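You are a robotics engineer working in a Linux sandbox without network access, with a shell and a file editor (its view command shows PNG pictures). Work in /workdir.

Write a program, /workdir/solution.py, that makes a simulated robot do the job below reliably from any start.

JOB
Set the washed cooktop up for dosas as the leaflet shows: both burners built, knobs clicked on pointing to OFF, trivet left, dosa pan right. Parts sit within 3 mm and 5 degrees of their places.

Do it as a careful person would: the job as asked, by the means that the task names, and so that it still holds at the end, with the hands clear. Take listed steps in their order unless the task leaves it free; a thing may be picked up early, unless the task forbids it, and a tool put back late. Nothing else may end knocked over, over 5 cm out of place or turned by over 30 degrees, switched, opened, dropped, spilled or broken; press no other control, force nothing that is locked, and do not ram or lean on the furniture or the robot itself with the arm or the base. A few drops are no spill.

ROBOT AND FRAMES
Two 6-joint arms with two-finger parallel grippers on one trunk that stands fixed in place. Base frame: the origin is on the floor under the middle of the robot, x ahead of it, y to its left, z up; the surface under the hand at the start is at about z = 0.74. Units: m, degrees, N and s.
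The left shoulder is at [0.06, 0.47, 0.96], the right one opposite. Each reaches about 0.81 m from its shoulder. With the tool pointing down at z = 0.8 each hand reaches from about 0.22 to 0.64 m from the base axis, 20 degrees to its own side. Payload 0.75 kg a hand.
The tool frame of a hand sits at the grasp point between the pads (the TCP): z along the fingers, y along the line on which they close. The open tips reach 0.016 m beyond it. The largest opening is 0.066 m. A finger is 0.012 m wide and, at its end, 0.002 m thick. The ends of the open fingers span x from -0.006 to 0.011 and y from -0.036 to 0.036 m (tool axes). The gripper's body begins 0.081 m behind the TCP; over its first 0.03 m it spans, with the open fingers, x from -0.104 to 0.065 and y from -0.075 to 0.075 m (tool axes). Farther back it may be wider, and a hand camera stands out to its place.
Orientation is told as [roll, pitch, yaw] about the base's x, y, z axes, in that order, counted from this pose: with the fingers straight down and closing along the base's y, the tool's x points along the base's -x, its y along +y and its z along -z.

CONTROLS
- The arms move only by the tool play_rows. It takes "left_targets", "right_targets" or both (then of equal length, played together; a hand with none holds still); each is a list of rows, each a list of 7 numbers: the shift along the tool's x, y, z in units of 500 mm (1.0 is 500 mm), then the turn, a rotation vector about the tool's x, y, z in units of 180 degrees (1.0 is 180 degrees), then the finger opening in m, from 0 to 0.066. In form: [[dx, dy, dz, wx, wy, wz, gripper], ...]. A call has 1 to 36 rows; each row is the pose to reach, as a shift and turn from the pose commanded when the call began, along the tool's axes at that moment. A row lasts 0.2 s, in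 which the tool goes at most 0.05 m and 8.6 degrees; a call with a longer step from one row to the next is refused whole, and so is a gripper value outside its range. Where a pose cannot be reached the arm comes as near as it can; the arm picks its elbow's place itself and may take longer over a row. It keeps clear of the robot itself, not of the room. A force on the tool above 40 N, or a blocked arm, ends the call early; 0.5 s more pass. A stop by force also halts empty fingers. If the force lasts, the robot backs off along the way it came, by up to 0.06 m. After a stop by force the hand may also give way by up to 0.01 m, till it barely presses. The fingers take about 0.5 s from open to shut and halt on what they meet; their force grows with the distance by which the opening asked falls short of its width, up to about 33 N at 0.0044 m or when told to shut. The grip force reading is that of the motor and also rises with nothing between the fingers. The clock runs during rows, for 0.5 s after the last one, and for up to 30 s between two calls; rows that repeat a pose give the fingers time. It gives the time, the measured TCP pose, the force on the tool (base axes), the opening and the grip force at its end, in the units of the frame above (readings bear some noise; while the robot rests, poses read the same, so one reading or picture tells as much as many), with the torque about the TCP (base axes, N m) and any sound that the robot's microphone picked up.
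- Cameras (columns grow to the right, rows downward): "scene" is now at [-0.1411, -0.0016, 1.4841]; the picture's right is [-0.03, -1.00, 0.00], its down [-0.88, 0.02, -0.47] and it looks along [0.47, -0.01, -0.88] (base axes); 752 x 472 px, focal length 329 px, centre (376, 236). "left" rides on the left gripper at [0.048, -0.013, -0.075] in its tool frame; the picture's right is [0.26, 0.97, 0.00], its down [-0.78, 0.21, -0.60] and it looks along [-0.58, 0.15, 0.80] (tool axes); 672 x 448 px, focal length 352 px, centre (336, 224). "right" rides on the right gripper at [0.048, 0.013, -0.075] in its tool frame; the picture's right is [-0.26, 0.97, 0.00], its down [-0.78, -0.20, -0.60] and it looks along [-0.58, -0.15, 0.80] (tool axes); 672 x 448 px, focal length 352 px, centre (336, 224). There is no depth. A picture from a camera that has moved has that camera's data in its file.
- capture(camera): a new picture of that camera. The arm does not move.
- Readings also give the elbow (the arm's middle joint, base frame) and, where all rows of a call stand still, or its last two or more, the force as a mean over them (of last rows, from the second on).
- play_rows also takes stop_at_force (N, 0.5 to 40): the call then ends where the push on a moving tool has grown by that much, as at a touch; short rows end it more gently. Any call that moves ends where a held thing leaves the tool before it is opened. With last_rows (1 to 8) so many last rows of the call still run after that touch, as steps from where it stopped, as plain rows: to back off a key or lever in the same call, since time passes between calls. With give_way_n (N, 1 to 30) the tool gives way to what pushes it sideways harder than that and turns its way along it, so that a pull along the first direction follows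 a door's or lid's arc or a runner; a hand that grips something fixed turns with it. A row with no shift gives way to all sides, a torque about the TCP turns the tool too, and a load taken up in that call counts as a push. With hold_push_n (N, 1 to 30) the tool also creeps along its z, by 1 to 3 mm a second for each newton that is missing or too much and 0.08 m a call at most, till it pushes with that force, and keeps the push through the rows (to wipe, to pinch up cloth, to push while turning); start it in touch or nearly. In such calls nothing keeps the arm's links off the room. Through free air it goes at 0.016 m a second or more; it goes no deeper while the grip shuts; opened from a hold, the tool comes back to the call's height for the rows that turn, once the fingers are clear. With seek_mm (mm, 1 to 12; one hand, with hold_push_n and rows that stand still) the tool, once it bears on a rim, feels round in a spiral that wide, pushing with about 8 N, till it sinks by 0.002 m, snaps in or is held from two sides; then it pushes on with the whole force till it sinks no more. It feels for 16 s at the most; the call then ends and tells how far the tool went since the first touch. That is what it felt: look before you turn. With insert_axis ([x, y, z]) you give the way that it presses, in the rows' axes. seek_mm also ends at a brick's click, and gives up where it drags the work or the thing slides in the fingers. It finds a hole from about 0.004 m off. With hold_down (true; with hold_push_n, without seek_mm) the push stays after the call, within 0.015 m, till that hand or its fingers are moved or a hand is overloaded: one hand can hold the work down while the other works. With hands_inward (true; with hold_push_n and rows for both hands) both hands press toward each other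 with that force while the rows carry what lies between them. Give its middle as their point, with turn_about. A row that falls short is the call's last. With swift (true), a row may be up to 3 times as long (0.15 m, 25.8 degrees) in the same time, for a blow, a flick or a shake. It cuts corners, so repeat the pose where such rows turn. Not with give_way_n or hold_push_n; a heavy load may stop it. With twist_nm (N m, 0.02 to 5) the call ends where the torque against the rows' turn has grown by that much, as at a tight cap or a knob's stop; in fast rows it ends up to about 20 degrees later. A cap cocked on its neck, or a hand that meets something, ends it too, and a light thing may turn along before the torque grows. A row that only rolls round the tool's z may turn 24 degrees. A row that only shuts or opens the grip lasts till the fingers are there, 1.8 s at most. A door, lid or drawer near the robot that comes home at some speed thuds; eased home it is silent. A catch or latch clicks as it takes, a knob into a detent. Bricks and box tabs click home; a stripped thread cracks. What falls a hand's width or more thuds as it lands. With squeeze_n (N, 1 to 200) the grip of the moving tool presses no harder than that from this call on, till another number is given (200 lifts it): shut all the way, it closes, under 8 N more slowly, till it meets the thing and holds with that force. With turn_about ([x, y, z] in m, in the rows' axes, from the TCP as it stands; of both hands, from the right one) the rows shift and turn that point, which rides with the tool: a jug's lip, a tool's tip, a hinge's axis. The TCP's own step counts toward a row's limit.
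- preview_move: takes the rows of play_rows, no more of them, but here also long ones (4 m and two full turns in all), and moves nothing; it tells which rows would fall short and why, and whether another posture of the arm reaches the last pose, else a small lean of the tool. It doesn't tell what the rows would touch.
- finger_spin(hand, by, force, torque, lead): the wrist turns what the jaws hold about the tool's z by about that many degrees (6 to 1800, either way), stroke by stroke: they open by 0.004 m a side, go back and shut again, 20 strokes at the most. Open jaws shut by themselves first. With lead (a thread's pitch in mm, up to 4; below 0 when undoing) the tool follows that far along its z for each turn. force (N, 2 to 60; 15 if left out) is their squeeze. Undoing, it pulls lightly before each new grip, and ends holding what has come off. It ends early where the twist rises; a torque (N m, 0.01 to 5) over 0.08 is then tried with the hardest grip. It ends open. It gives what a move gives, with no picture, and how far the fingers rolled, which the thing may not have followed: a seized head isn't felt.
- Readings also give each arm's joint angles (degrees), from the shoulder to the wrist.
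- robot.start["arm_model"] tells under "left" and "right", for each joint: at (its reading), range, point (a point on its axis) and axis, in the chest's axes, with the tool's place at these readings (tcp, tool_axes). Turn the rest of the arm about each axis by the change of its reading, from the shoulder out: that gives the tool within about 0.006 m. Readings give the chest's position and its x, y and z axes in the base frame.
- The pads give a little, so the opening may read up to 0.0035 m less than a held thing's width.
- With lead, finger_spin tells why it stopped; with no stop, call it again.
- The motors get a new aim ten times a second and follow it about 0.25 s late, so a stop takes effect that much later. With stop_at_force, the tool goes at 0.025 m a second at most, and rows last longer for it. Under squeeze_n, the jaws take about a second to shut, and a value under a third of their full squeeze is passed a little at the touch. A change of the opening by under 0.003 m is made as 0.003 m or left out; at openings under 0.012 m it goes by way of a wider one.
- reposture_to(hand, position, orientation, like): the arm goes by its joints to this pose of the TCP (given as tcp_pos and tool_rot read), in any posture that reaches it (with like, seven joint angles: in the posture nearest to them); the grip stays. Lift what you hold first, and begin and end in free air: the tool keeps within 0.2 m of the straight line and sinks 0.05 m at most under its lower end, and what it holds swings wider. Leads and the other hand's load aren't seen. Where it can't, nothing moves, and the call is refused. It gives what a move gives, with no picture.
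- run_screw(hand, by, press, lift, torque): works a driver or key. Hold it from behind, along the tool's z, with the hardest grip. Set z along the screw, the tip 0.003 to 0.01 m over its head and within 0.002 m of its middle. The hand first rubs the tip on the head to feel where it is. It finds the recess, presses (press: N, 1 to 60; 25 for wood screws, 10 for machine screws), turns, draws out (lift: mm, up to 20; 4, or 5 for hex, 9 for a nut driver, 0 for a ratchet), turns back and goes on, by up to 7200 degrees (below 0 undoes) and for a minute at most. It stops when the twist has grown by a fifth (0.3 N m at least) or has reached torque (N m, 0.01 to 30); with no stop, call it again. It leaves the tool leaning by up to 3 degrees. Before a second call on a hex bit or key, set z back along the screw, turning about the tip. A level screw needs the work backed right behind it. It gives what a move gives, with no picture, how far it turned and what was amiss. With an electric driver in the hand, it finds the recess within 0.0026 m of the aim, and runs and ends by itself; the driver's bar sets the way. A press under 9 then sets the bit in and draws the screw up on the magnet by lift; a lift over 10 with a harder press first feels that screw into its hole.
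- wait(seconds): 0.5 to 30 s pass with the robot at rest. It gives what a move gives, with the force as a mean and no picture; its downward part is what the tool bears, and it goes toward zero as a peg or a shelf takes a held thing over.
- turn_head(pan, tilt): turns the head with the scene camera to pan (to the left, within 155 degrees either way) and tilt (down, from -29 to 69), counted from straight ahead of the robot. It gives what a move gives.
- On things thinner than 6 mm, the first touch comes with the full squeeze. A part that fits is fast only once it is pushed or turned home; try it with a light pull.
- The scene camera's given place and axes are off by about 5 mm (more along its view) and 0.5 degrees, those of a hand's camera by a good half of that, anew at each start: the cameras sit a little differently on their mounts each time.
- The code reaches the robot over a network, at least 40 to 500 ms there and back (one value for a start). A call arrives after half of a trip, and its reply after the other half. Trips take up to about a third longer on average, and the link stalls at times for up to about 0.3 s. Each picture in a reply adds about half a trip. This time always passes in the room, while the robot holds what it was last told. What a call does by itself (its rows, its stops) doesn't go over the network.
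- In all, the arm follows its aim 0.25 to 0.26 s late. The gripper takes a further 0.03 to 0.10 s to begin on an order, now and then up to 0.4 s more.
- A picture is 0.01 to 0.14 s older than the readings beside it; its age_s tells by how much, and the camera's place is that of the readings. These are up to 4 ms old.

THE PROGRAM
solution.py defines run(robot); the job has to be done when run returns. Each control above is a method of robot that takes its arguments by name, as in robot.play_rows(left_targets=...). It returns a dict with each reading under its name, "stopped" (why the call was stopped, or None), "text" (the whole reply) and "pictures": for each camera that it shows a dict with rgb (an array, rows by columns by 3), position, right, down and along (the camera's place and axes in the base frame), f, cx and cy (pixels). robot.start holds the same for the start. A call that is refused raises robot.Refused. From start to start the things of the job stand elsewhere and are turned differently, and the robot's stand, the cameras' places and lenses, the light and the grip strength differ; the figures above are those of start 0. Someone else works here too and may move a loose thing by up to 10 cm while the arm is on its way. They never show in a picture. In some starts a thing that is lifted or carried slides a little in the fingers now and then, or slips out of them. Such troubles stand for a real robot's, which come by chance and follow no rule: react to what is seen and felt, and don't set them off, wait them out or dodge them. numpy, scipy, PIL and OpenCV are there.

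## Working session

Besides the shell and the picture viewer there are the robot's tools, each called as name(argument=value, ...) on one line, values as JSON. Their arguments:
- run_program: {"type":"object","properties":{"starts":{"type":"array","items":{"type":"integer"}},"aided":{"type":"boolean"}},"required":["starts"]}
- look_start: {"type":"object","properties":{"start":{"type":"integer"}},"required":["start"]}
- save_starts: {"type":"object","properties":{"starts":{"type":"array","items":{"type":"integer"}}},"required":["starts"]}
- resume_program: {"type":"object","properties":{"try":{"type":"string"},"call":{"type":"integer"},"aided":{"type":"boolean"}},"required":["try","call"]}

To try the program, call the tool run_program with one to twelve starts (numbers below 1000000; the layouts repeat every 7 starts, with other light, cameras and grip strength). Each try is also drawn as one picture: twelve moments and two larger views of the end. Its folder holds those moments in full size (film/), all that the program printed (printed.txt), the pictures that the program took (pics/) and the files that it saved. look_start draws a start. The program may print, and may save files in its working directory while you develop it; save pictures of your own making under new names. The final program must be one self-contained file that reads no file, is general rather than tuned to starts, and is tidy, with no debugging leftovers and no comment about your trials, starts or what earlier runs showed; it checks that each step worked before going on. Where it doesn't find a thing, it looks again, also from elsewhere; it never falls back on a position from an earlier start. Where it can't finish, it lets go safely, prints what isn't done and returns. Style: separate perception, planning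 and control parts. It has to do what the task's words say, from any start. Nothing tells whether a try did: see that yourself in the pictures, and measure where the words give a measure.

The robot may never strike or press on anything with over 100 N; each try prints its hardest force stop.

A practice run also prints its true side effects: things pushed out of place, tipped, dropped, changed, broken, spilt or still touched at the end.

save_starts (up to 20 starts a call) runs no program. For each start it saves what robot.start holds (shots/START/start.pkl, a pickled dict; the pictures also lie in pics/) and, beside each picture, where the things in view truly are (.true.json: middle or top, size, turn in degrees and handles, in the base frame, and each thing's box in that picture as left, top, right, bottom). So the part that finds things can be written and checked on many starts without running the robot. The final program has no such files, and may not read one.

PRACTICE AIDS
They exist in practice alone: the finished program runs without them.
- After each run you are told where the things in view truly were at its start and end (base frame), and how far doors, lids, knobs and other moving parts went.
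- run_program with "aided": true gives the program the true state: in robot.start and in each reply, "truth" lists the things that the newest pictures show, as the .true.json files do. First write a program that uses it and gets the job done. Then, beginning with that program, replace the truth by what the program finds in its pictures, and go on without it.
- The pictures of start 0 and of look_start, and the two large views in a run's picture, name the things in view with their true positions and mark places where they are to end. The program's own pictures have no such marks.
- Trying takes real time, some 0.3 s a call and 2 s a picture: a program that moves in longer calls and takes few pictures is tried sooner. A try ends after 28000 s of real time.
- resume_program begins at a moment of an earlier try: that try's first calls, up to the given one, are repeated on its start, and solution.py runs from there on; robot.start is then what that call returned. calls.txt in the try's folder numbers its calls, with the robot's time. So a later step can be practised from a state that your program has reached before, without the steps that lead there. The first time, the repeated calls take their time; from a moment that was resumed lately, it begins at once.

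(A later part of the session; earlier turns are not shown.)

```bash
cd /workdir; cat dev/p5_world.py dev/p6_search.py dev/p7_paths.py
```

```text
from p4_shapes import *  #dev

# ======================================================================================
# Perception 3: one Kalman filter for the poses of the things and the errors of arms and cameras.
# ======================================================================================

FIT_FLOOR = spread(0.15, 0.05)


def leeway(shape, shift_mm, lean_deg, yaw_deg):
    """The spread of a part's pose; a round part's yaw doesn't matter."""
    return spread(shift_mm, (lean_deg, lean_deg, yaw_deg if shape.period else 0.05))


class HeadCamera:
    name, least_merit = "scene", 1.3
    prior = spread((5, 5, 8), 0.5)

    def __init__(self):
        self.errors = np.zeros(6)

    def viewpoint(self, picture, errors):
        return picture.camera @ nudge(errors)


class Hand:
    """Where a hand and its camera truly are. `errors` holds the joints' zero offsets, the flex of shoulder
    and elbow, fixed nudges of the arm's foot and tool, and a nudge that only holds near the present posture."""
    least_merit = 1.15
    FOOT, TOOL, LOCAL = slice(8, 14), slice(14, 20), slice(20, 26)
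    LOCAL_SPREAD = spread(0.45, 0.15)
    prior = block_diag(np.diag([1.5, 1.3, 1.3, 2.5, 2.5, 3.2, 0.25, 0.3]) ** 2,
                       spread((3, 3, 2), 0.1), spread(0.8, 0.25), LOCAL_SPREAD)

    def __init__(self, name, start):
        self.name, self.side = name, SIDES[name]
        self.linkage = Linkage(self.side, np.add(start["chest position"], start["arm_model"][name]["point"][1]))
        self.told_mount = inverse(read_tool(start, name)) @ Picture(start["pictures"][name]).camera
        self.mount = nominal_mount(self.side)
        self.errors = np.zeros(len(self.prior))
        self.last_joints = np.zeros(6)

    def offsets(self, joints, errors):
        return errors[:6] + np.r_[0, errors[6:8], 0, 0, 0] * gravity_sag(joints)

    def tool(self, joints, errors=None):
        errors = self.errors if errors is None else errors
        ideal = self.linkage.tool(joints + self.offsets(joints, errors))
        return nudge(errors[self.FOOT]) @ ideal @ nudge(errors[self.TOOL] + errors[self.LOCAL])

    def joints_for(self, tool):
        """The joint readings at which the hand truly has this pose, or None."""
        foot, tip = nudge(self.errors[self.FOOT]), nudge(self.errors[self.TOOL] + self.errors[self.LOCAL])
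        ideal = self.linkage.joints(inverse(foot) @ tool @ inverse(tip))
        return None if ideal is None else ideal - self.offsets(ideal, self.errors)

    def joints_in(self, picture):
        return self.linkage.joints(picture.camera @ inverse(self.told_mount))

    def viewpoint(self, picture, errors):
        return self.tool(self.joints_in(picture), errors) @ self.mount

    def find_mount(self, pictures, gap):
        """Fits the camera's seat to the fingers, which stay dark while the background changes."""
        backdrop = pictures[0].with_pixels(np.percentile([picture.rgb for picture in pictures], 80, axis=0))
        expected = inverse(nominal_mount(self.side))
        covariance = carry_spread(MOUNT_SPREAD, inverse(expected))
        fit = locate(backdrop, Fingers(gap), expected, covariance, count=6)
        for _ in range(2):
            fit = refine(backdrop, Fingers(gap), fit.pose, expected, covariance, reaches=(8, 5, 3, 2, 1.5, 1.5))
        log("mount", self.name, fit.support, difference(inverse(expected), inverse(fit.pose)) / U6)  #dev
        if fit.support > 0.6:
            self.mount = inverse(fit.pose)
        return fit.support > 0.6


def read_tool(readings, name):
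    rotation = Rotation.from_euler("xyz", readings[name + "_tool_rot"], degrees=True).as_matrix()
    return pose(readings[name + "_tcp_pos"], rotation @ FINGERS_DOWN)


@dataclass(eq=False)
class Thing:
    """`pose` is in the base frame (None while unknown), but in the tool frame while a hand holds it."""
    shape: object
    pose: np.ndarray = None
    holder: Hand = None
    prior = np.zeros((6, 6))


@dataclass
class View:
    picture: Picture
    camera: object
    gap: float = 0.0

    @property
    def eye(self):
        return self.camera.viewpoint(self.picture, self.camera.errors)


class World:
    def __init__(self, start, shapes):
        self.head = HeadCamera()
        self.hands = {name: Hand(name, start) for name in SIDES}
        self.cooktop = Thing(Cooktop())
        self.parts = [Thing(shape) for shape in shapes]
        self.cameras = [self.head, *self.hands.values()]
        members = self.cameras + [self.cooktop] + self.parts
        ends = np.cumsum([len(member.prior) for member in members])
        self.span = {member: np.arange(end - len(member.prior), end) for member, end in zip(members, ends)}
        self.covariance = block_diag(*(member.prior for member in members))

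    @property
    def table_height(self):
        return self.cooktop.pose[2, 3] - Cooktop.ABOVE_TABLE

    def put(self, thing, where, covariance, holder=None):
        """Starts a thing's estimate afresh."""
        thing.pose, thing.holder = where, holder
        self.covariance[self.span[thing], :] = self.covariance[:, self.span[thing]] = 0
        self.loosen(thing, covariance)

    def loosen(self, thing, covariance):
        self.covariance[np.ix_(self.span[thing], self.span[thing])] += covariance

    def fade_local_error(self, hand, joints):
        kept = np.exp(-np.abs(joints - hand.last_joints).max() / 30)
        hand.last_joints = joints
        hand.errors[hand.LOCAL] *= kept
        local = self.span[hand][hand.LOCAL]
        self.covariance[local, :] *= kept
        self.covariance[:, local] *= kept
        self.covariance[np.ix_(local, local)] += (1 - kept ** 2) * hand.LOCAL_SPREAD

    def view(self, picture, camera, gap=0.0):
        if camera is not self.head:
            self.fade_local_error(camera, camera.joints_in(picture))
            picture.blocked = widened(Fingers(gap).cover(picture, inverse(camera.mount)), 4)
        return View(picture, camera, gap)

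    def relative(self, view, thing, errors):
        """The thing's pose in the camera's frame."""
        if thing.holder is not None:
            return inverse(thing.holder.mount) @ thing.pose
        return inverse(view.camera.viewpoint(view.picture, errors)) @ thing.pose

    def predict(self, view, thing):
        """Where the thing should show, how sure that is, and how it depends on the filter's state."""
        errors = view.camera.errors
        expected = self.relative(view, thing, errors)
        slopes = np.zeros((6, len(self.covariance)))
        slopes[:, self.span[thing]] = np.eye(6)
        if thing.holder is None:
            for index, step in zip(self.span[view.camera], np.eye(len(errors)) * 1e-5):
                slopes[:, index] = difference(expected, self.relative(view, thing, errors + step)) / 1e-5
        return expected, slopes @ self.covariance @ slopes.T + FIT_FLOOR, slopes

    def hidden(self, view, top, counts):
        """The pixels where the robot, or one of the things that count, may cover what ends at the height `top`."""
        mask, from_base = np.zeros_like(view.picture.blocked), inverse(view.eye)
        for other in filter(counts, [self.cooktop] + self.parts):
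            if other.pose is None or other.holder not in (None, view.camera):
                continue
            placed = other.pose if other.holder is None else view.eye @ inverse(other.holder.mount) @ other.pose
            for hull in other.shape.hulls:
                points = apply(placed, hull)
                if points[:, 2].max() > top - 0.002 and not (other is self.cooktop and top > placed[2, 3] - 0.02):
                    paint_hull(mask, view.picture, apply(from_base, points))
        if top < PLATFORM[0, 2] - 0.01:
            paint_hull(mask, view.picture, apply(from_base, PLATFORM))
        return widened(mask, 2) | view.picture.blocked

    def share_in_sight(self, view, thing):
        """How much of the thing's outline the picture should show."""
        expected = self.relative(view, thing, view.camera.errors)
        if expected[2, 3] < 0.02:
            return 0.0
        outline = thing.shape.outline(inverse(expected)[:3, 3])
        return len(Trace(view.picture, outline, expected, self.mask_for(view, thing)).pixels) / max(len(outline), 1)

    def mask_for(self, view, thing):
        expected = self.relative(view, thing, view.camera.errors)
        return self.hidden(view, (view.eye @ expected)[2, 3] + thing.shape.height, lambda other: other is not thing)

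    def match(self, view, thing):
        """How well the thing's outline fits the picture, without taking anything in."""
        return locate(view.picture, thing.shape, *self.predict(view, thing)[:2], self.mask_for(view, thing)).merit

    def observe(self, view, thing, strictness=1.0):
        """Looks for the thing where it is expected and, if it shows there, takes in what is seen."""
        expected, covariance, slopes = self.predict(view, thing)
        mask = self.mask_for(view, thing)
        fit = locate(view.picture, thing.shape, expected, covariance, mask)
        good = fit.support >= strictness * thing.shape.least_support and fit.length >= 12 and fit.surprise < 5.5
        log_fit(self, view, thing, expected, fit, mask, good)  #dev
        if not good:
            return None
        if fit.surprise > 0.5 and norm(difference(expected, fit.pose)[:3]) > 5 * MM:
            self.correct(self.covariance @ slopes.T @ np.linalg.solve(covariance, difference(expected, fit.pose)))
            expected, covariance, slopes = self.predict(view, thing)
            fit = refine(view.picture, thing.shape, fit.pose, expected, covariance, mask, (2, 1.5))
        gain = self.covariance @ slopes.T @ np.linalg.inv(covariance)
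        self.correct(gain @ difference(expected, fit.pose))
        self.covariance -= gain @ (covariance - fit.covariance) @ gain.T
        self.covariance = (self.covariance + self.covariance.T) / 2
        return fit

    def correct(self, step):
        for camera in self.cameras:
            camera.errors += step[self.span[camera]]
        for thing in [self.cooktop] + self.parts:
            if thing.pose is not None:
                thing.pose = thing.pose @ nudge(step[self.span[thing]])
from p5_world import *  #dev

# ======================================================================================
# Perception 4: searching a picture for parts whose place isn't known.
# ======================================================================================

TABLE_X, TABLE_Y, TILE = (0.15, 0.95), (-0.8, 0.7), 0.1


@dataclass
class Sighting:
    shape: Part
    pose: np.ndarray
    merit: float


def floors(world, points):
    """The height of the table or the cooktop at these points."""
    x, y, _ = apply(inverse(world.cooktop.pose), points).T
    on_top = (Cooktop.FRONT < x) & (x < Cooktop.BACK) & (np.abs(y) < Cooktop.HALF_WIDTH)
    return world.table_height + on_top * Cooktop.ABOVE_TABLE


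def scan_tile(world, view, shape, middle, mask):
    """The best-matching (score, pose) of a shape within one tile of the table or the cooktop."""
    picture, from_base = view.picture, inverse(view.eye)
    pixel_size = norm(apply(from_base, middle)) / picture.focal
    radius = int(np.clip(np.rint(3.2 * MM / pixel_size), 1, 5))
    steps = np.linspace(-TILE / 2, TILE / 2, int(TILE / (1.5 * radius * pixel_size)) + 2)
    places = middle + block(steps, steps, (0,))
    places = places[np.abs(floors(world, places) - middle[2]) < MM]
    places = places[picture.shows(picture.project(apply(from_base, places)), picture.blocked * 0, border=-60)]
    best = (0.0, None)
    for yaw in shape.scan_turns if len(places) else ():
        placed = from_base @ flat_pose(*middle, yaw)
        trace = Trace(picture, shape.outline(inverse(placed)[:3, 3]), placed, whole=True, most=90)
        if len(trace.pixels) < 8:
            continue
        pixels = picture.project(np.float32(trace.points) + np.float32((places - middle) @ from_base[:3, :3].T)[:, None])
        seen = picture.shows(pixels, mask) * trace.weight / trace.weight.sum()
        scores = (edge_strength(picture, trace, pixels, radius) * seen).sum(1) / np.maximum(seen.sum(1), 0.7)
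        if scores.max() > best[0]:
            best = (scores.max(), flat_pose(*places[scores.argmax()], yaw))
    return best


def sight(view, shape, near, mask):
    """Fits the shape close to a pose, whichever way it is turned."""
    covariance = spread((4, 4, 2), (0.6, 0.6, 8 if shape.period else 0.1))
    fits = [locate(view.picture, shape, inverse(view.eye) @ near @ flat_pose(0, 0, 0, yaw), covariance, mask, count=2)
            for yaw in range(0, shape.period or 1, 30)]
    fit = max(fits, key=lambda fit: fit.merit)
    whole = Trace(view.picture, shape.outline(inverse(fit.pose)[:3, 3]), fit.pose, whole=True).weight.sum()
    found = view.eye @ fit.pose
    merit = fit.support * min(fit.length / (0.6 * whole + 1e-6), 1) / shape.least_support
    return Sighting(shape, flat_pose(*found[:2, 3], near[2, 3], yaw_of(found)), merit)


def search(world, view, shape, near=None, reach=0.17, count=4):
    """Sightings of a shape anywhere in the picture, or within `reach` of a point."""
    tiles = block(np.arange(*TABLE_X, TILE), np.arange(*TABLE_Y, TILE), (0,)) + [TILE / 2, TILE / 2, 0]
    if near is not None:
        tiles = tiles[np.hypot(*(tiles - near)[:, :2].T) < reach + TILE / 2]
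    levels = {height: world.hidden(view, height + shape.height, lambda thing: thing is world.cooktop)
              for height in (world.table_height, world.cooktop.pose[2, 3])}
    peaks = [(*scan_tile(world, view, shape, tile + height * UP, mask), mask)
             for tile in tiles for height, mask in levels.items()
             if norm(tile + height * UP - view.eye[:3, 3]) < 14 * shape.radius + 0.6]
    tried, sightings = [], []
    for score, where, mask in sorted(peaks, key=lambda peak: -peak[0]):
        if score < 0.2 or len(tried) == count or taken(world, shape, where):
            continue
        if all(norm((where - other)[:3, 3]) > 0.015 for other in tried):
            found = sight(view, shape, where, mask)
            tried.append(found.pose)
            log("  sighting", shape.name, found.pose[:3, 3] / MM, score, found.merit)  #dev
            rivals = {type(part.shape): part.shape for part in world.parts
                      if 0.7 < part.shape.radius / shape.radius < 1.4 and type(part.shape) is not type(shape)}
            if found.merit >= view.camera.least_merit and all(
                    sight(view, rival, found.pose, mask).merit < found.merit for rival in rivals.values()):
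                sightings.append(found)
    return sorted(sightings, key=lambda sighting: -sighting.merit)


def taken(world, shape, where):
    """Whether a known part already lies there."""
    return any(norm((part.pose - where)[:2, 3]) < 0.55 * (part.shape.radius + shape.radius)
               and (type(part.shape) is type(shape) or abs(part.pose[2, 3] - where[2, 3]) < 0.004)
               for part in world.parts if part.pose is not None and part.holder is None)


def discover(world, view, near=None):
    """Searches a picture for the parts that are missing."""
    for kind in dict.fromkeys(type(part.shape) for part in world.parts if part.pose is None):
        missing = [part for part in world.parts if part.pose is None and type(part.shape) is kind]
        for sighting in search(world, view, missing[0].shape, near, count=2 + len(missing)):
            if missing and not taken(world, sighting.shape, sighting.pose):
                world.put(missing[0], sighting.pose, leeway(sighting.shape, (8, 8, 1.5), 0.4, 4))
                if world.observe(view, missing[0]):
                    log("found", sighting.shape.name, missing[0].pose[:3, 3] / MM, yaw_of(missing[0].pose), sighting.merit)  #dev
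                    missing.pop(0)
                else:
                    missing[0].pose = None
from p6_search import *  #dev

# ======================================================================================
# Planning 1: what stands in the way, and paths that keep clear of it.
# ======================================================================================

OPEN = 0.066


def lattice(xs, ys, zs, step=0.015):
    axes = [np.linspace(low, high, int(np.ceil((high - low) / step)) + 1) for low, high in (xs, ys, zs)]
    return block(*axes)


def shell(xs, ys, zs):
    points = lattice(xs, ys, zs)
    return points[np.isclose(points[:, :, None], np.array([xs, ys, zs])).any((1, 2))]


BODY = np.vstack([shell((-0.104, 0.065), (-0.075, 0.075), (-0.115, -0.081)),
                  shell((0.03, 0.07), (-0.035, 0.035), (-0.1, -0.066)),
                  lattice((-0.11, 0.07), (-0.06, 0.06), (-0.15, -0.15), 0.03),
                  lattice((-0.05, 0.05), (-0.05, 0.05), (-0.24, -0.24), 0.05)])


def finger_points(gap):
    """Points along the edges of both fingers, in the tool frame."""
    tip = np.array([(-0.6, 0, 16), (9, 0, 16), (9, 2.5, 16), (-0.6, 2.5, 16)])
    root = np.array([(-21, 5, -40), (21, 5, -40), (21, 27, -40), (-21, 27, -40)])
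    points = np.vstack([tip + share * (root - tip) for share in (0, 0.1, 0.2, 0.35, 0.5, 0.75, 1, 1.25)])
    return np.vstack([Fingers(gap).points(points, side) for side in (-1, 1)])


class Relief:
    """The height of the table and of all that stands on it, as a map."""
    CELL, CORNER, SIZE = 0.0025, np.array([-0.3, -1.0]), (600, 800)

    def __init__(self, world, without=()):
        cooktop = world.cooktop.pose
        self.heights = np.full(self.SIZE, world.table_height, np.float32)
        self.paint(apply(cooktop, Cooktop.hulls[0]))
        for y in (-Cooktop.BURNER_Y, Cooktop.BURNER_Y):
            self.paint(apply(cooktop, rim_points(Cooktop.WELL_RADIUS, Cooktop.SOCKET_TOP, 40, (0, y))), sunk=True)
            self.paint(apply(cooktop, rim_points(0.004, 0.017, 8, (Cooktop.DIAL_X, y))))
        for hull in Cooktop.SURROUNDINGS:
            self.paint(apply(cooktop, hull))
        for hull in (PLATFORM, *ARM_BASES):
            self.paint(hull)
        for part in world.parts:
            if part.pose is not None and part.holder is None and part not in without:
                for hull in part.shape.hulls:
                    self.paint(apply(part.pose, hull))
        self._widened = {}

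    def cells(self, points):
        return np.rint((points[..., :2] - self.CORNER) / self.CELL).astype(np.int32)

    def paint(self, hull, sunk=False):
        cells = self.cells(hull).clip(0, np.subtract(self.SIZE, 1))
        low, high = cells.min(0), cells.max(0) + 1
        patch, top = self.heights[low[0]:high[0], low[1]:high[1]], hull[:, 2].max()
        mask = np.zeros(patch.shape, np.uint8)
        cv2.fillConvexPoly(mask, cv2.convexHull(np.int32((cells - low)[:, ::-1])), 1)
        patch[(mask > 0) & (sunk | (patch < top))] = top

    def above(self, points, berth):
        """The points' heights over the highest thing within `berth` of each."""
        radius = round(berth / self.CELL)
        if radius not in self._widened:
            self._widened[radius] = widened(self.heights, radius)
        cells = self.cells(points).clip(0, np.subtract(self.SIZE, 1))
        return points[..., 2] - self._widened[radius][cells[..., 0], cells[..., 1]]


def leg_through(hand, tools):
    """The joints through tool poses that lie close together, or None if they leave the arm's range."""
    leg = [hand.joints_for(tool) for tool in tools]
    margins = [joint_margin(joints) for joints in leg]
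    if not min(margins) > min(margins[0] - 2, -4) or np.abs(np.diff(leg, axis=0)).max() > 60:
        return None
    return np.array(leg)


def straight(hand, first, last):
    shift, rotation = last[:3, 3] - first[:3, 3], turn_vector(first[:3, :3].T @ last[:3, :3])
    shares = np.linspace(0, 1, 2 + int(norm(shift) / 0.02 + norm(rotation) / 0.15))
    return leg_through(hand, [pose(first[:3, 3] + s * shift, first[:3, :3] @ turn(s * rotation)) for s in shares])


def sweep(hand, first, last, level=None):
    """The joints from one pose to another at an even height. A tool direction `level` stays upright."""
    ends = [hand.joints_for(first), hand.joints_for(last)]
    if ends[0] is None or ends[1] is None:
        return None
    leg = []
    for share in np.linspace(0, 1, 3 + int(np.abs(ends[1] - ends[0]).max() / 5)):
        joints = ends[0] + share * (ends[1] - ends[0])
        tool = hand.tool(joints)
        if level is not None:
            wrist = apply(tool, (0, 0, -HAND))
            axes = turn(np.cross(tool[:3, :3] @ level, UP)) @ tool[:3, :3]
            tool = pose(wrist + HAND * axes[:, 2], axes)
        tool[2, 3] = first[2, 3] + share * (last[2, 3] - first[2, 3])
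        evened = hand.joints_for(tool)
        leg.append(evened if joint_margin(evened) > -4 and np.abs(evened - joints).max() < 40 else joints)
    return np.array(leg)


def raised(hand, tool, height):
    """The pose lifted to a height, and drawn toward the shoulder where that is out of reach."""
    lifted = shifted(tool, UP * max(height - tool[2, 3], 0))
    inward = unit(hand.linkage.shoulder - apply(lifted, (0, 0, -HAND))) * [1, 1, 0]
    for back in np.arange(0, 0.1, 0.01):
        if joint_margin(hand.joints_for(shifted(lifted, back * inward))) > 0:
            return shifted(lifted, back * inward)
    return lifted


def route(hand, relief, first, last, carried=None, clearance=0.02):
    """Legs that lead up, across as low as is clear, and down again; None if there are none."""
    points, level = np.vstack([BODY, finger_points(OPEN)]), None
    if carried is not None:
        points, level = np.vstack([points, apply(carried.pose, carried.shape.skin)]), carried.pose[:3, 2]
    height = min(first[2, 3], last[2, 3])
    while height < 1.25:
        start, end = raised(hand, first, height), raised(hand, last, height)
        legs = [straight(hand, first, start), sweep(hand, start, end, level), straight(hand, end, last)]
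        if any(leg is None for leg in legs):
            return None
        between = np.vstack([legs[1], (legs[1][1:] + legs[1][:-1]) / 2])
        room = min(relief.above(apply(hand.tool(joints), points), 0.015).min() for joints in between)
        if room >= clearance:
            return legs
        height += np.clip(clearance - room, 0.01, 0.03)
    return None


def tool_facing(heading, tilt, spin):
    """Tool axes with the fingers leaning by `tilt` toward `heading`, then rolled by `spin`."""
    return rot_z(heading) @ rot_y(-tilt) @ rot_z(spin) @ FINGERS_DOWN


def heading_to(hand, point):
    x, y = point[:2] - hand.linkage.shoulder[:2]
    return math.atan2(y, x) / DEG


def viewpoints(hand, relief, target, distance, elevation=80, heading=None):
    """Tool poses, best first, from which the camera sees a point clear of the fingers."""
    sight = hand.mount[:3, :3] @ unit(np.array([0, -0.12, 1]))
    points, found = np.vstack([BODY, finger_points(OPEN)]), []
    for tilt in range(-30, 61, 10):
        for spin in range(-165, 166, 15):
            axes = tool_facing(heading_to(hand, target), tilt, spin)
            way = axes @ sight
            tool = pose(target - distance * way - axes @ hand.mount[:3, 3], axes)
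            margin = joint_margin(hand.joints_for(tool))
            if margin > 3 and relief.above(apply(tool, points), 0.02).min() > 0.03:
                cost = abs(math.asin(-way[2]) / DEG - elevation) + 0.04 * abs(spin) + max(12 - margin, 0)
                if heading is not None:
                    cost += 0.3 * abs(wrap(math.atan2(way[1], way[0]) / DEG - heading))
                found.append((cost, tool))
    return [tool for _, tool in sorted(found, key=lambda entry: entry[0])]
```

```bash
cd /workdir; cat dev/p8_grips.py dev/p9_arm.py
```

```text
from p7_paths import *  #dev

# ======================================================================================
# Planning 2: which hand takes a part, how, and where it puts it.
# ======================================================================================

FINGERTIP, HALF_TIP = np.array([0.0042, 0.0, 0.016]), 0.0048
NEAR, FAR = 0.04, 0.12  # how far the hand stands back from a grip to look at the part


@dataclass
class Grip:
    """Tool poses in a part's frame: those it goes through in `taking` the part, the one it has while `holding`
    it, and the one for `leaving` it at its place. It holds at the gap `width` and comes and goes with `opening`."""
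    taking: list
    holding: np.ndarray
    leaving: np.ndarray
    width: float
    opening: float
    cost: float

    def turned(self, angle):
        spin = flat_pose(0, 0, 0, angle)
        return replace(self, taking=[spin @ tool for tool in self.taking], holding=spin @ self.holding,
                       leaving=spin @ self.leaving)


def backed(tool, distance):
    return shifted(tool, -distance * tool[:3, 2])


def grips(point, heading, width, opening, tilts, lean=0.0, depth=0.0, cost=0.0):
    """Grips across `heading`, tilted about the closing line and leaning along it; lengths in mm.
    The fingertips go `depth` past the point or, with no depth, down to its height."""
    found = []
    for tilt in tilts:
        for spin in (0, 180):
            axes = rot_z(heading) @ rot_x(lean) @ tool_facing(0, tilt, spin)
            tip = np.multiply(point, MM) + (depth * MM * axes[:, 2] if depth else HALF_TIP * abs(axes[2, 0]) * UP)
            tool = pose(tip - axes @ FINGERTIP, axes)
            found.append(Grip([tool], tool, tool, width * MM, opening * MM, cost + (tilt / 25) ** 2))
    return found


def rocked(grip):
    """A tray's inner lip lies flat on the table. Rocking about the inner fingertip raises the tray's near side
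    and works the lip up the pad. At its place the far side lands first."""
    def raising(x, z, angle):
        return hinge(np.array([x, 0, z]) * MM, rot_y(-angle))

    taking = [raising(46.5, 0, angle) @ grip.taking[0] for angle in np.linspace(0, 23, 7)]
    holding = raising(-60, 0, -6) @ taking[-1]
    return replace(grip, taking=taking, holding=holding, leaving=raising(-88, 12, 3.5) @ holding)


GRIPS = {
    Cup: grips((0, 0, 55), 0, 57.4, 66, range(0, 41, 5), depth=10),
    Crown: grips((0, 0, 0.5), 0, 56.8, 66, range(0, 36, 5)),
    Knob: grips((0, 0, 20.5), 0, 11.4, 24, range(-24, 25, 8)),
    Tray: [rocked(grip) for grip in grips((68, 0, 0), 90, 43, 52, range(-30, 31, 5))],
    Support: grips((72, 0, 26), 0, 2.2, 18, range(-35, 36, 7), depth=10),
    Trivet: [grip for point, heading in (((48.2, -7, 0.5), 90), ((-48.4, -6, 0.5), 90), ((0, 42.7, 0.5), 0),
                                         ((0, -42.8, 0.5), 0))
             for grip in grips(point, heading, 17, 29, range(-24, 25, 8))],
    Pan: [grip.turned(angle) for angle in range(30, 151, 10)
          for grip in grips((117, 0, 15.5), 90, 3, 18, (-15, 0, 15), lean=45, depth=10)],
}


def room(relief, tool, opening):
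    """How near the gripper comes to anything, but for its fingertips to what lies under them."""
    body, fingers = apply(tool, BODY), apply(tool, finger_points(opening))
    for berth in (0.0175, 0.0125, 0.0075, 0.005, 0.0025):
        if relief.above(body, berth).min() > berth and relief.above(fingers, berth).min() > -0.008:
            return berth
    return 0.0


def posture_cost(joints):
    """Prefers postures far from the joints' ends and with a bent elbow, which is the steadier."""
    margin = joint_margin(joints)
    return np.inf if margin < 1 else (max(12 - margin, 0) / 6) ** 2 + (max(58 - joints[2], 0) / 14) ** 2


def stance_cost(hand, relief, tools, opening):
    """How awkward it is to come to the first of these tool poses and to leave from the last; infinite if impossible."""
    cost = posture_cost(hand.joints_for(tools[0]))
    if np.isfinite(cost):
        cost = (cost + posture_cost(hand.joints_for(shifted(tools[-1], 0.05 * UP)))) / 2
    if not np.isfinite(cost):
        return np.inf
    tools = [backed(tools[0], NEAR), backed(tools[0], NEAR / 2), *tools[:-1:3], tools[-1]]
    leg = leg_through(hand, tools)
    if leg is None or min(map(joint_margin, leg)) < 0:
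        return np.inf
    least = min(room(relief, tool, opening) for tool in tools)
    return cost + (0.01 / least) ** 2 if least else np.inf


@dataclass
class Move:
    hand: Hand
    grip: Grip
    goal: np.ndarray
    cost: float


class Stances:
    """For a part's pose: the cheapest of its like turns for each hand and grip, as (cost, turn)."""

    def __init__(self, relief, shape, part_pose):
        self.relief, self.shape, self.pose, self.known = relief, shape, part_pose, {}

    def cost(self, hand, grip, taking):
        tools = [self.pose @ tool for tool in (grip.taking if taking else [grip.leaving])]
        return stance_cost(hand, self.relief, tools, grip.opening)

    def best(self, hand, index, taking):
        if (hand, index, taking) not in self.known:
            grip = GRIPS[type(self.shape)][index]
            self.known[hand, index, taking] = min((self.cost(hand, grip.turned(angle), taking), angle)
                                                  for angle in range(0, 360, self.shape.period or 15))
        return self.known[hand, index, taking]


def best_move(hands, source, target):
    """The cheapest way to bring a part from one pose to another with a single grip."""
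    best = Move(None, None, None, np.inf)
    for hand in hands:
        if max(norm(end.pose[:3, 3] - hand.linkage.shoulder) for end in (source, target)) > 0.85:
            continue
        for index, grip in enumerate(GRIPS[type(source.shape)]):
            leaving, last_turn = target.best(hand, index, taking=False)
            if grip.cost + leaving < best.cost:
                taking, first_turn = source.best(hand, index, taking=True)
                if grip.cost + leaving + taking < best.cost:
                    goal = target.pose @ flat_pose(0, 0, 0, last_turn - first_turn)
                    best = Move(hand, grip.turned(first_turn), goal, grip.cost + leaving + taking)
    return best


def plan_move(world, part, goal, stopovers, detour=6.0):
    """The next move toward the goal: straight there, or to a stopover for another grip or the other hand."""
    relief, hands = Relief(world, [part]), world.hands.values()
    source, target = (Stances(relief, part.shape, end) for end in (part.pose, goal))
    best = best_move(hands, source, target)
    for stopover in stopovers if best.cost > detour + 4 else ():
        middle = Stances(relief, part.shape, stopover)
        first = best_move(hands, source, middle)
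        if first.cost + detour < best.cost:
            cost = first.cost + detour + best_move(hands, middle, target).cost
            best = replace(first, cost=cost) if cost < best.cost else best
    return best if np.isfinite(best.cost) else None
from p8_grips import *  #dev

# ======================================================================================
# Control 1: moving the soft arms.
# ======================================================================================

JOINT_STIFFNESS = np.array([0.75, 4.6, 4.0, 0.18, 0.65, 0.18])  # N m a degree
STILL = np.array([0.07, 0.1, 0.12, 0.06, 0.06, 0.15])  # degrees; a joint that has less to go is left at rest
FAST, CARRY, SLOW, CREEP = 0.035, 0.026, 0.010, 0.004  # m a row


class Setback(Exception):
    """A step didn't go as planned; it may be tried again."""


class Link:
    """The robot's controls, with the newest readings."""

    def __init__(self, robot):
        self.robot, self.readings = robot, robot.start

    def call(self, control, **arguments):
        reply = getattr(self.robot, control)(**arguments)
        log_call(control, arguments, reply)  #dev
        if "left_tcp_pos" in reply:
            self.readings = reply
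        return reply

    def capture(self, camera):
        return Picture(self.call("capture", camera=camera)["pictures"][camera])


class Arm:
    """Leads each joint's aim ahead of where it is to be, by its sag and its friction."""

    def __init__(self, link, hand):
        self.link, self.hand, self.name = link, hand, hand.name
        self.aim = read_tool(link.readings, self.name)
        self.opening = OPEN
        self.load = 0.0
        self.bias, self.extra_friction = np.zeros(6), np.zeros(6)

    @property
    def joints(self):
        return self.hand.linkage.joints(read_tool(self.link.readings, self.name))

    @property
    def tool(self):
        return self.hand.tool(self.joints)

    @property
    def gap(self):
        return self.link.readings[self.name + "_finger_gap"]

    def reposture(self, tool):
        angles = Rotation.from_matrix(tool[:3, :3] @ FINGERS_DOWN).as_euler("xyz", degrees=True)
        like = np.insert(self.hand.linkage.joints(tool), 2, 0)
        reply = self.link.call("reposture_to", hand=self.name, position=tool[:3, 3].tolist(),
                               orientation=angles.tolist(), like=like.tolist())
        self.aim = read_tool(reply, self.name) if reply["stopped"] else tool

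    def play(self, aims, **options):
        """Plays rows through these aims, in calls of the allowed length. Tells why they were stopped, if so."""
        steps, previous = [], self.aim
        for aim in aims:
            step = difference(previous, aim)
            count = 1 + int(max(norm(step[:3]) / 0.048, norm(step[3:]) / (8.3 * DEG)))
            steps += [previous @ nudge(step * (index + 1) / count) for index in range(count)]
            previous = aim
        for first in range(0, len(steps), 36):
            chunk = steps[first:first + 36]
            rows = [[*(difference(self.aim, aim) / np.repeat([0.5, np.pi], 3)).tolist(), self.opening] for aim in chunk]
            reply = self.link.call("play_rows", **{self.name + "_targets": rows}, **options)
            self.aim = read_tool(reply, self.name) if reply["stopped"] else chunk[-1]
            if reply["stopped"]:
                return reply["stopped"]
        return None

    def yielding(self, joints, force):
        """How far the joints give under a force at the TCP."""
        return self.hand.linkage.jacobian(joints).T @ force / DEG / JOINT_STIFFNESS

    def lead(self, joints, ways):
        """How far the aim has to be ahead of joints that move these ways (1, -1, or 0 at rest)."""
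        lead = ways * (joint_friction(joints) + self.extra_friction) - gravity_sag(joints) + self.bias
        return lead + self.yielding(joints, self.load * UP) if self.load else lead

    def paced(self, leg, pace):
        """The leg's joints, one set a row, starting and ending gently."""
        tools = [self.hand.linkage.tool(joints) for joints in leg]
        steps = [difference(a, b) for a, b in zip(tools, tools[1:])]
        rows = np.cumsum([0] + [max(norm(s[:3]), 0.27 * norm(s[3:]), 1e-9) / pace for s in steps])
        count = int(np.ceil(rows[-1] + min(rows[-1], 2)))
        speeds = np.minimum(np.minimum(np.arange(count) + 1, count - np.arange(count)), 3)
        marks = np.cumsum(speeds) / speeds.sum() * rows[-1]
        return np.array([np.interp(marks, rows, column) for column in leg.T]).T

    def follow(self, legs, pace, free=True, **options):
        """Moves along legs of joints. At the end the aim lets up, so that the joints don't creep on.
        What a free move falls short by is learned for the next one."""
        if any(leg is None for leg in legs):
            raise Setback("a pose is out of reach")
        path = np.vstack([self.joints] + [self.paced(leg, pace) for leg in legs if np.ptp(leg, axis=0).max() > 0.01])
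        ways, aims = np.zeros(6), []
        for index, joints in enumerate(path):
            ahead = path[index:] - joints
            moves = np.abs(ahead) > STILL
            ways = np.where(moves.any(0), np.sign(ahead[moves.argmax(0), range(6)]), ways)
            if index == 0:
                aims.append(joints + self.lead(joints, 0.6 * ways))
            aims.append(joints + self.lead(joints, ways))
        aims += [aims[-1], aims[-1], path[-1] + self.lead(path[-1], 0)]
        if stopped := self.play(map(self.hand.linkage.tool, aims), **options):
            raise Setback(stopped)
        if free:
            short = (path[-1] - self.joints) * np.abs(ways)
            log("  short", path[-1] - self.joints, ways.astype(int), "bias", self.bias, "fr", self.extra_friction)  #dev
            self.bias = np.clip(self.bias + short - 0.8 * np.clip(short, -0.5, 0.5), -2, 2)
            self.extra_friction = np.clip(self.extra_friction + 0.1 * np.clip(short, -0.5, 0.5) * ways, -0.2, 0.4)

    def glide(self, target, pace, **options):
        self.follow([straight(self.hand, self.tool, target)], pace, **options)

    def settle(self, target, point=(0, 0, 0), tolerance=1.0 * MM, tries=5):
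        """Corrects until a point of the tool is at its place, by the nimble wrist alone where that will do."""
        allowed = np.array([tolerance, tolerance, 4 * MM, 1.5 * DEG, 1.5 * DEG, 0.7 * DEG])

        def miss(joints):
            tool = self.hand.tool(joints)
            return np.r_[apply(tool, point) - apply(target, point),
                         turn_vector(tool[:3, :3] @ target[:3, :3].T)] / allowed

        stuck = 0
        for _ in range(tries):
            joints = self.joints
            log("  settle", miss(joints) * allowed / U6)  #dev
            if norm(miss(joints)[:2]) < 1 and np.abs(miss(joints)).max() < 1:
                return
            slopes = np.array([miss(joints + 0.01 * step) - miss(joints) for step in np.eye(6)[3:]]).T / 0.01
            goal = joints - np.r_[0, 0, 0, np.linalg.lstsq(slopes, miss(joints), rcond=None)[0]]
            if np.abs(miss(goal)).max() < 0.75:
                self.follow([np.array([joints, goal])], CREEP)
            else:
                self.glide(target, CREEP)
            stuck += norm((miss(self.joints) * allowed)[:3]) > max(4 * MM, 0.75 * norm((miss(joints) * allowed)[:3]))
            if stuck == 2:
                raise Setback("the hand is blocked")
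        log("  settle gave up", miss(self.joints) * allowed / U6)  #dev

    def set_opening(self, opening, rows=3, **options):
        self.opening = float(np.clip(opening, 0, OPEN))
        return self.play([self.aim] * rows, **options)
```

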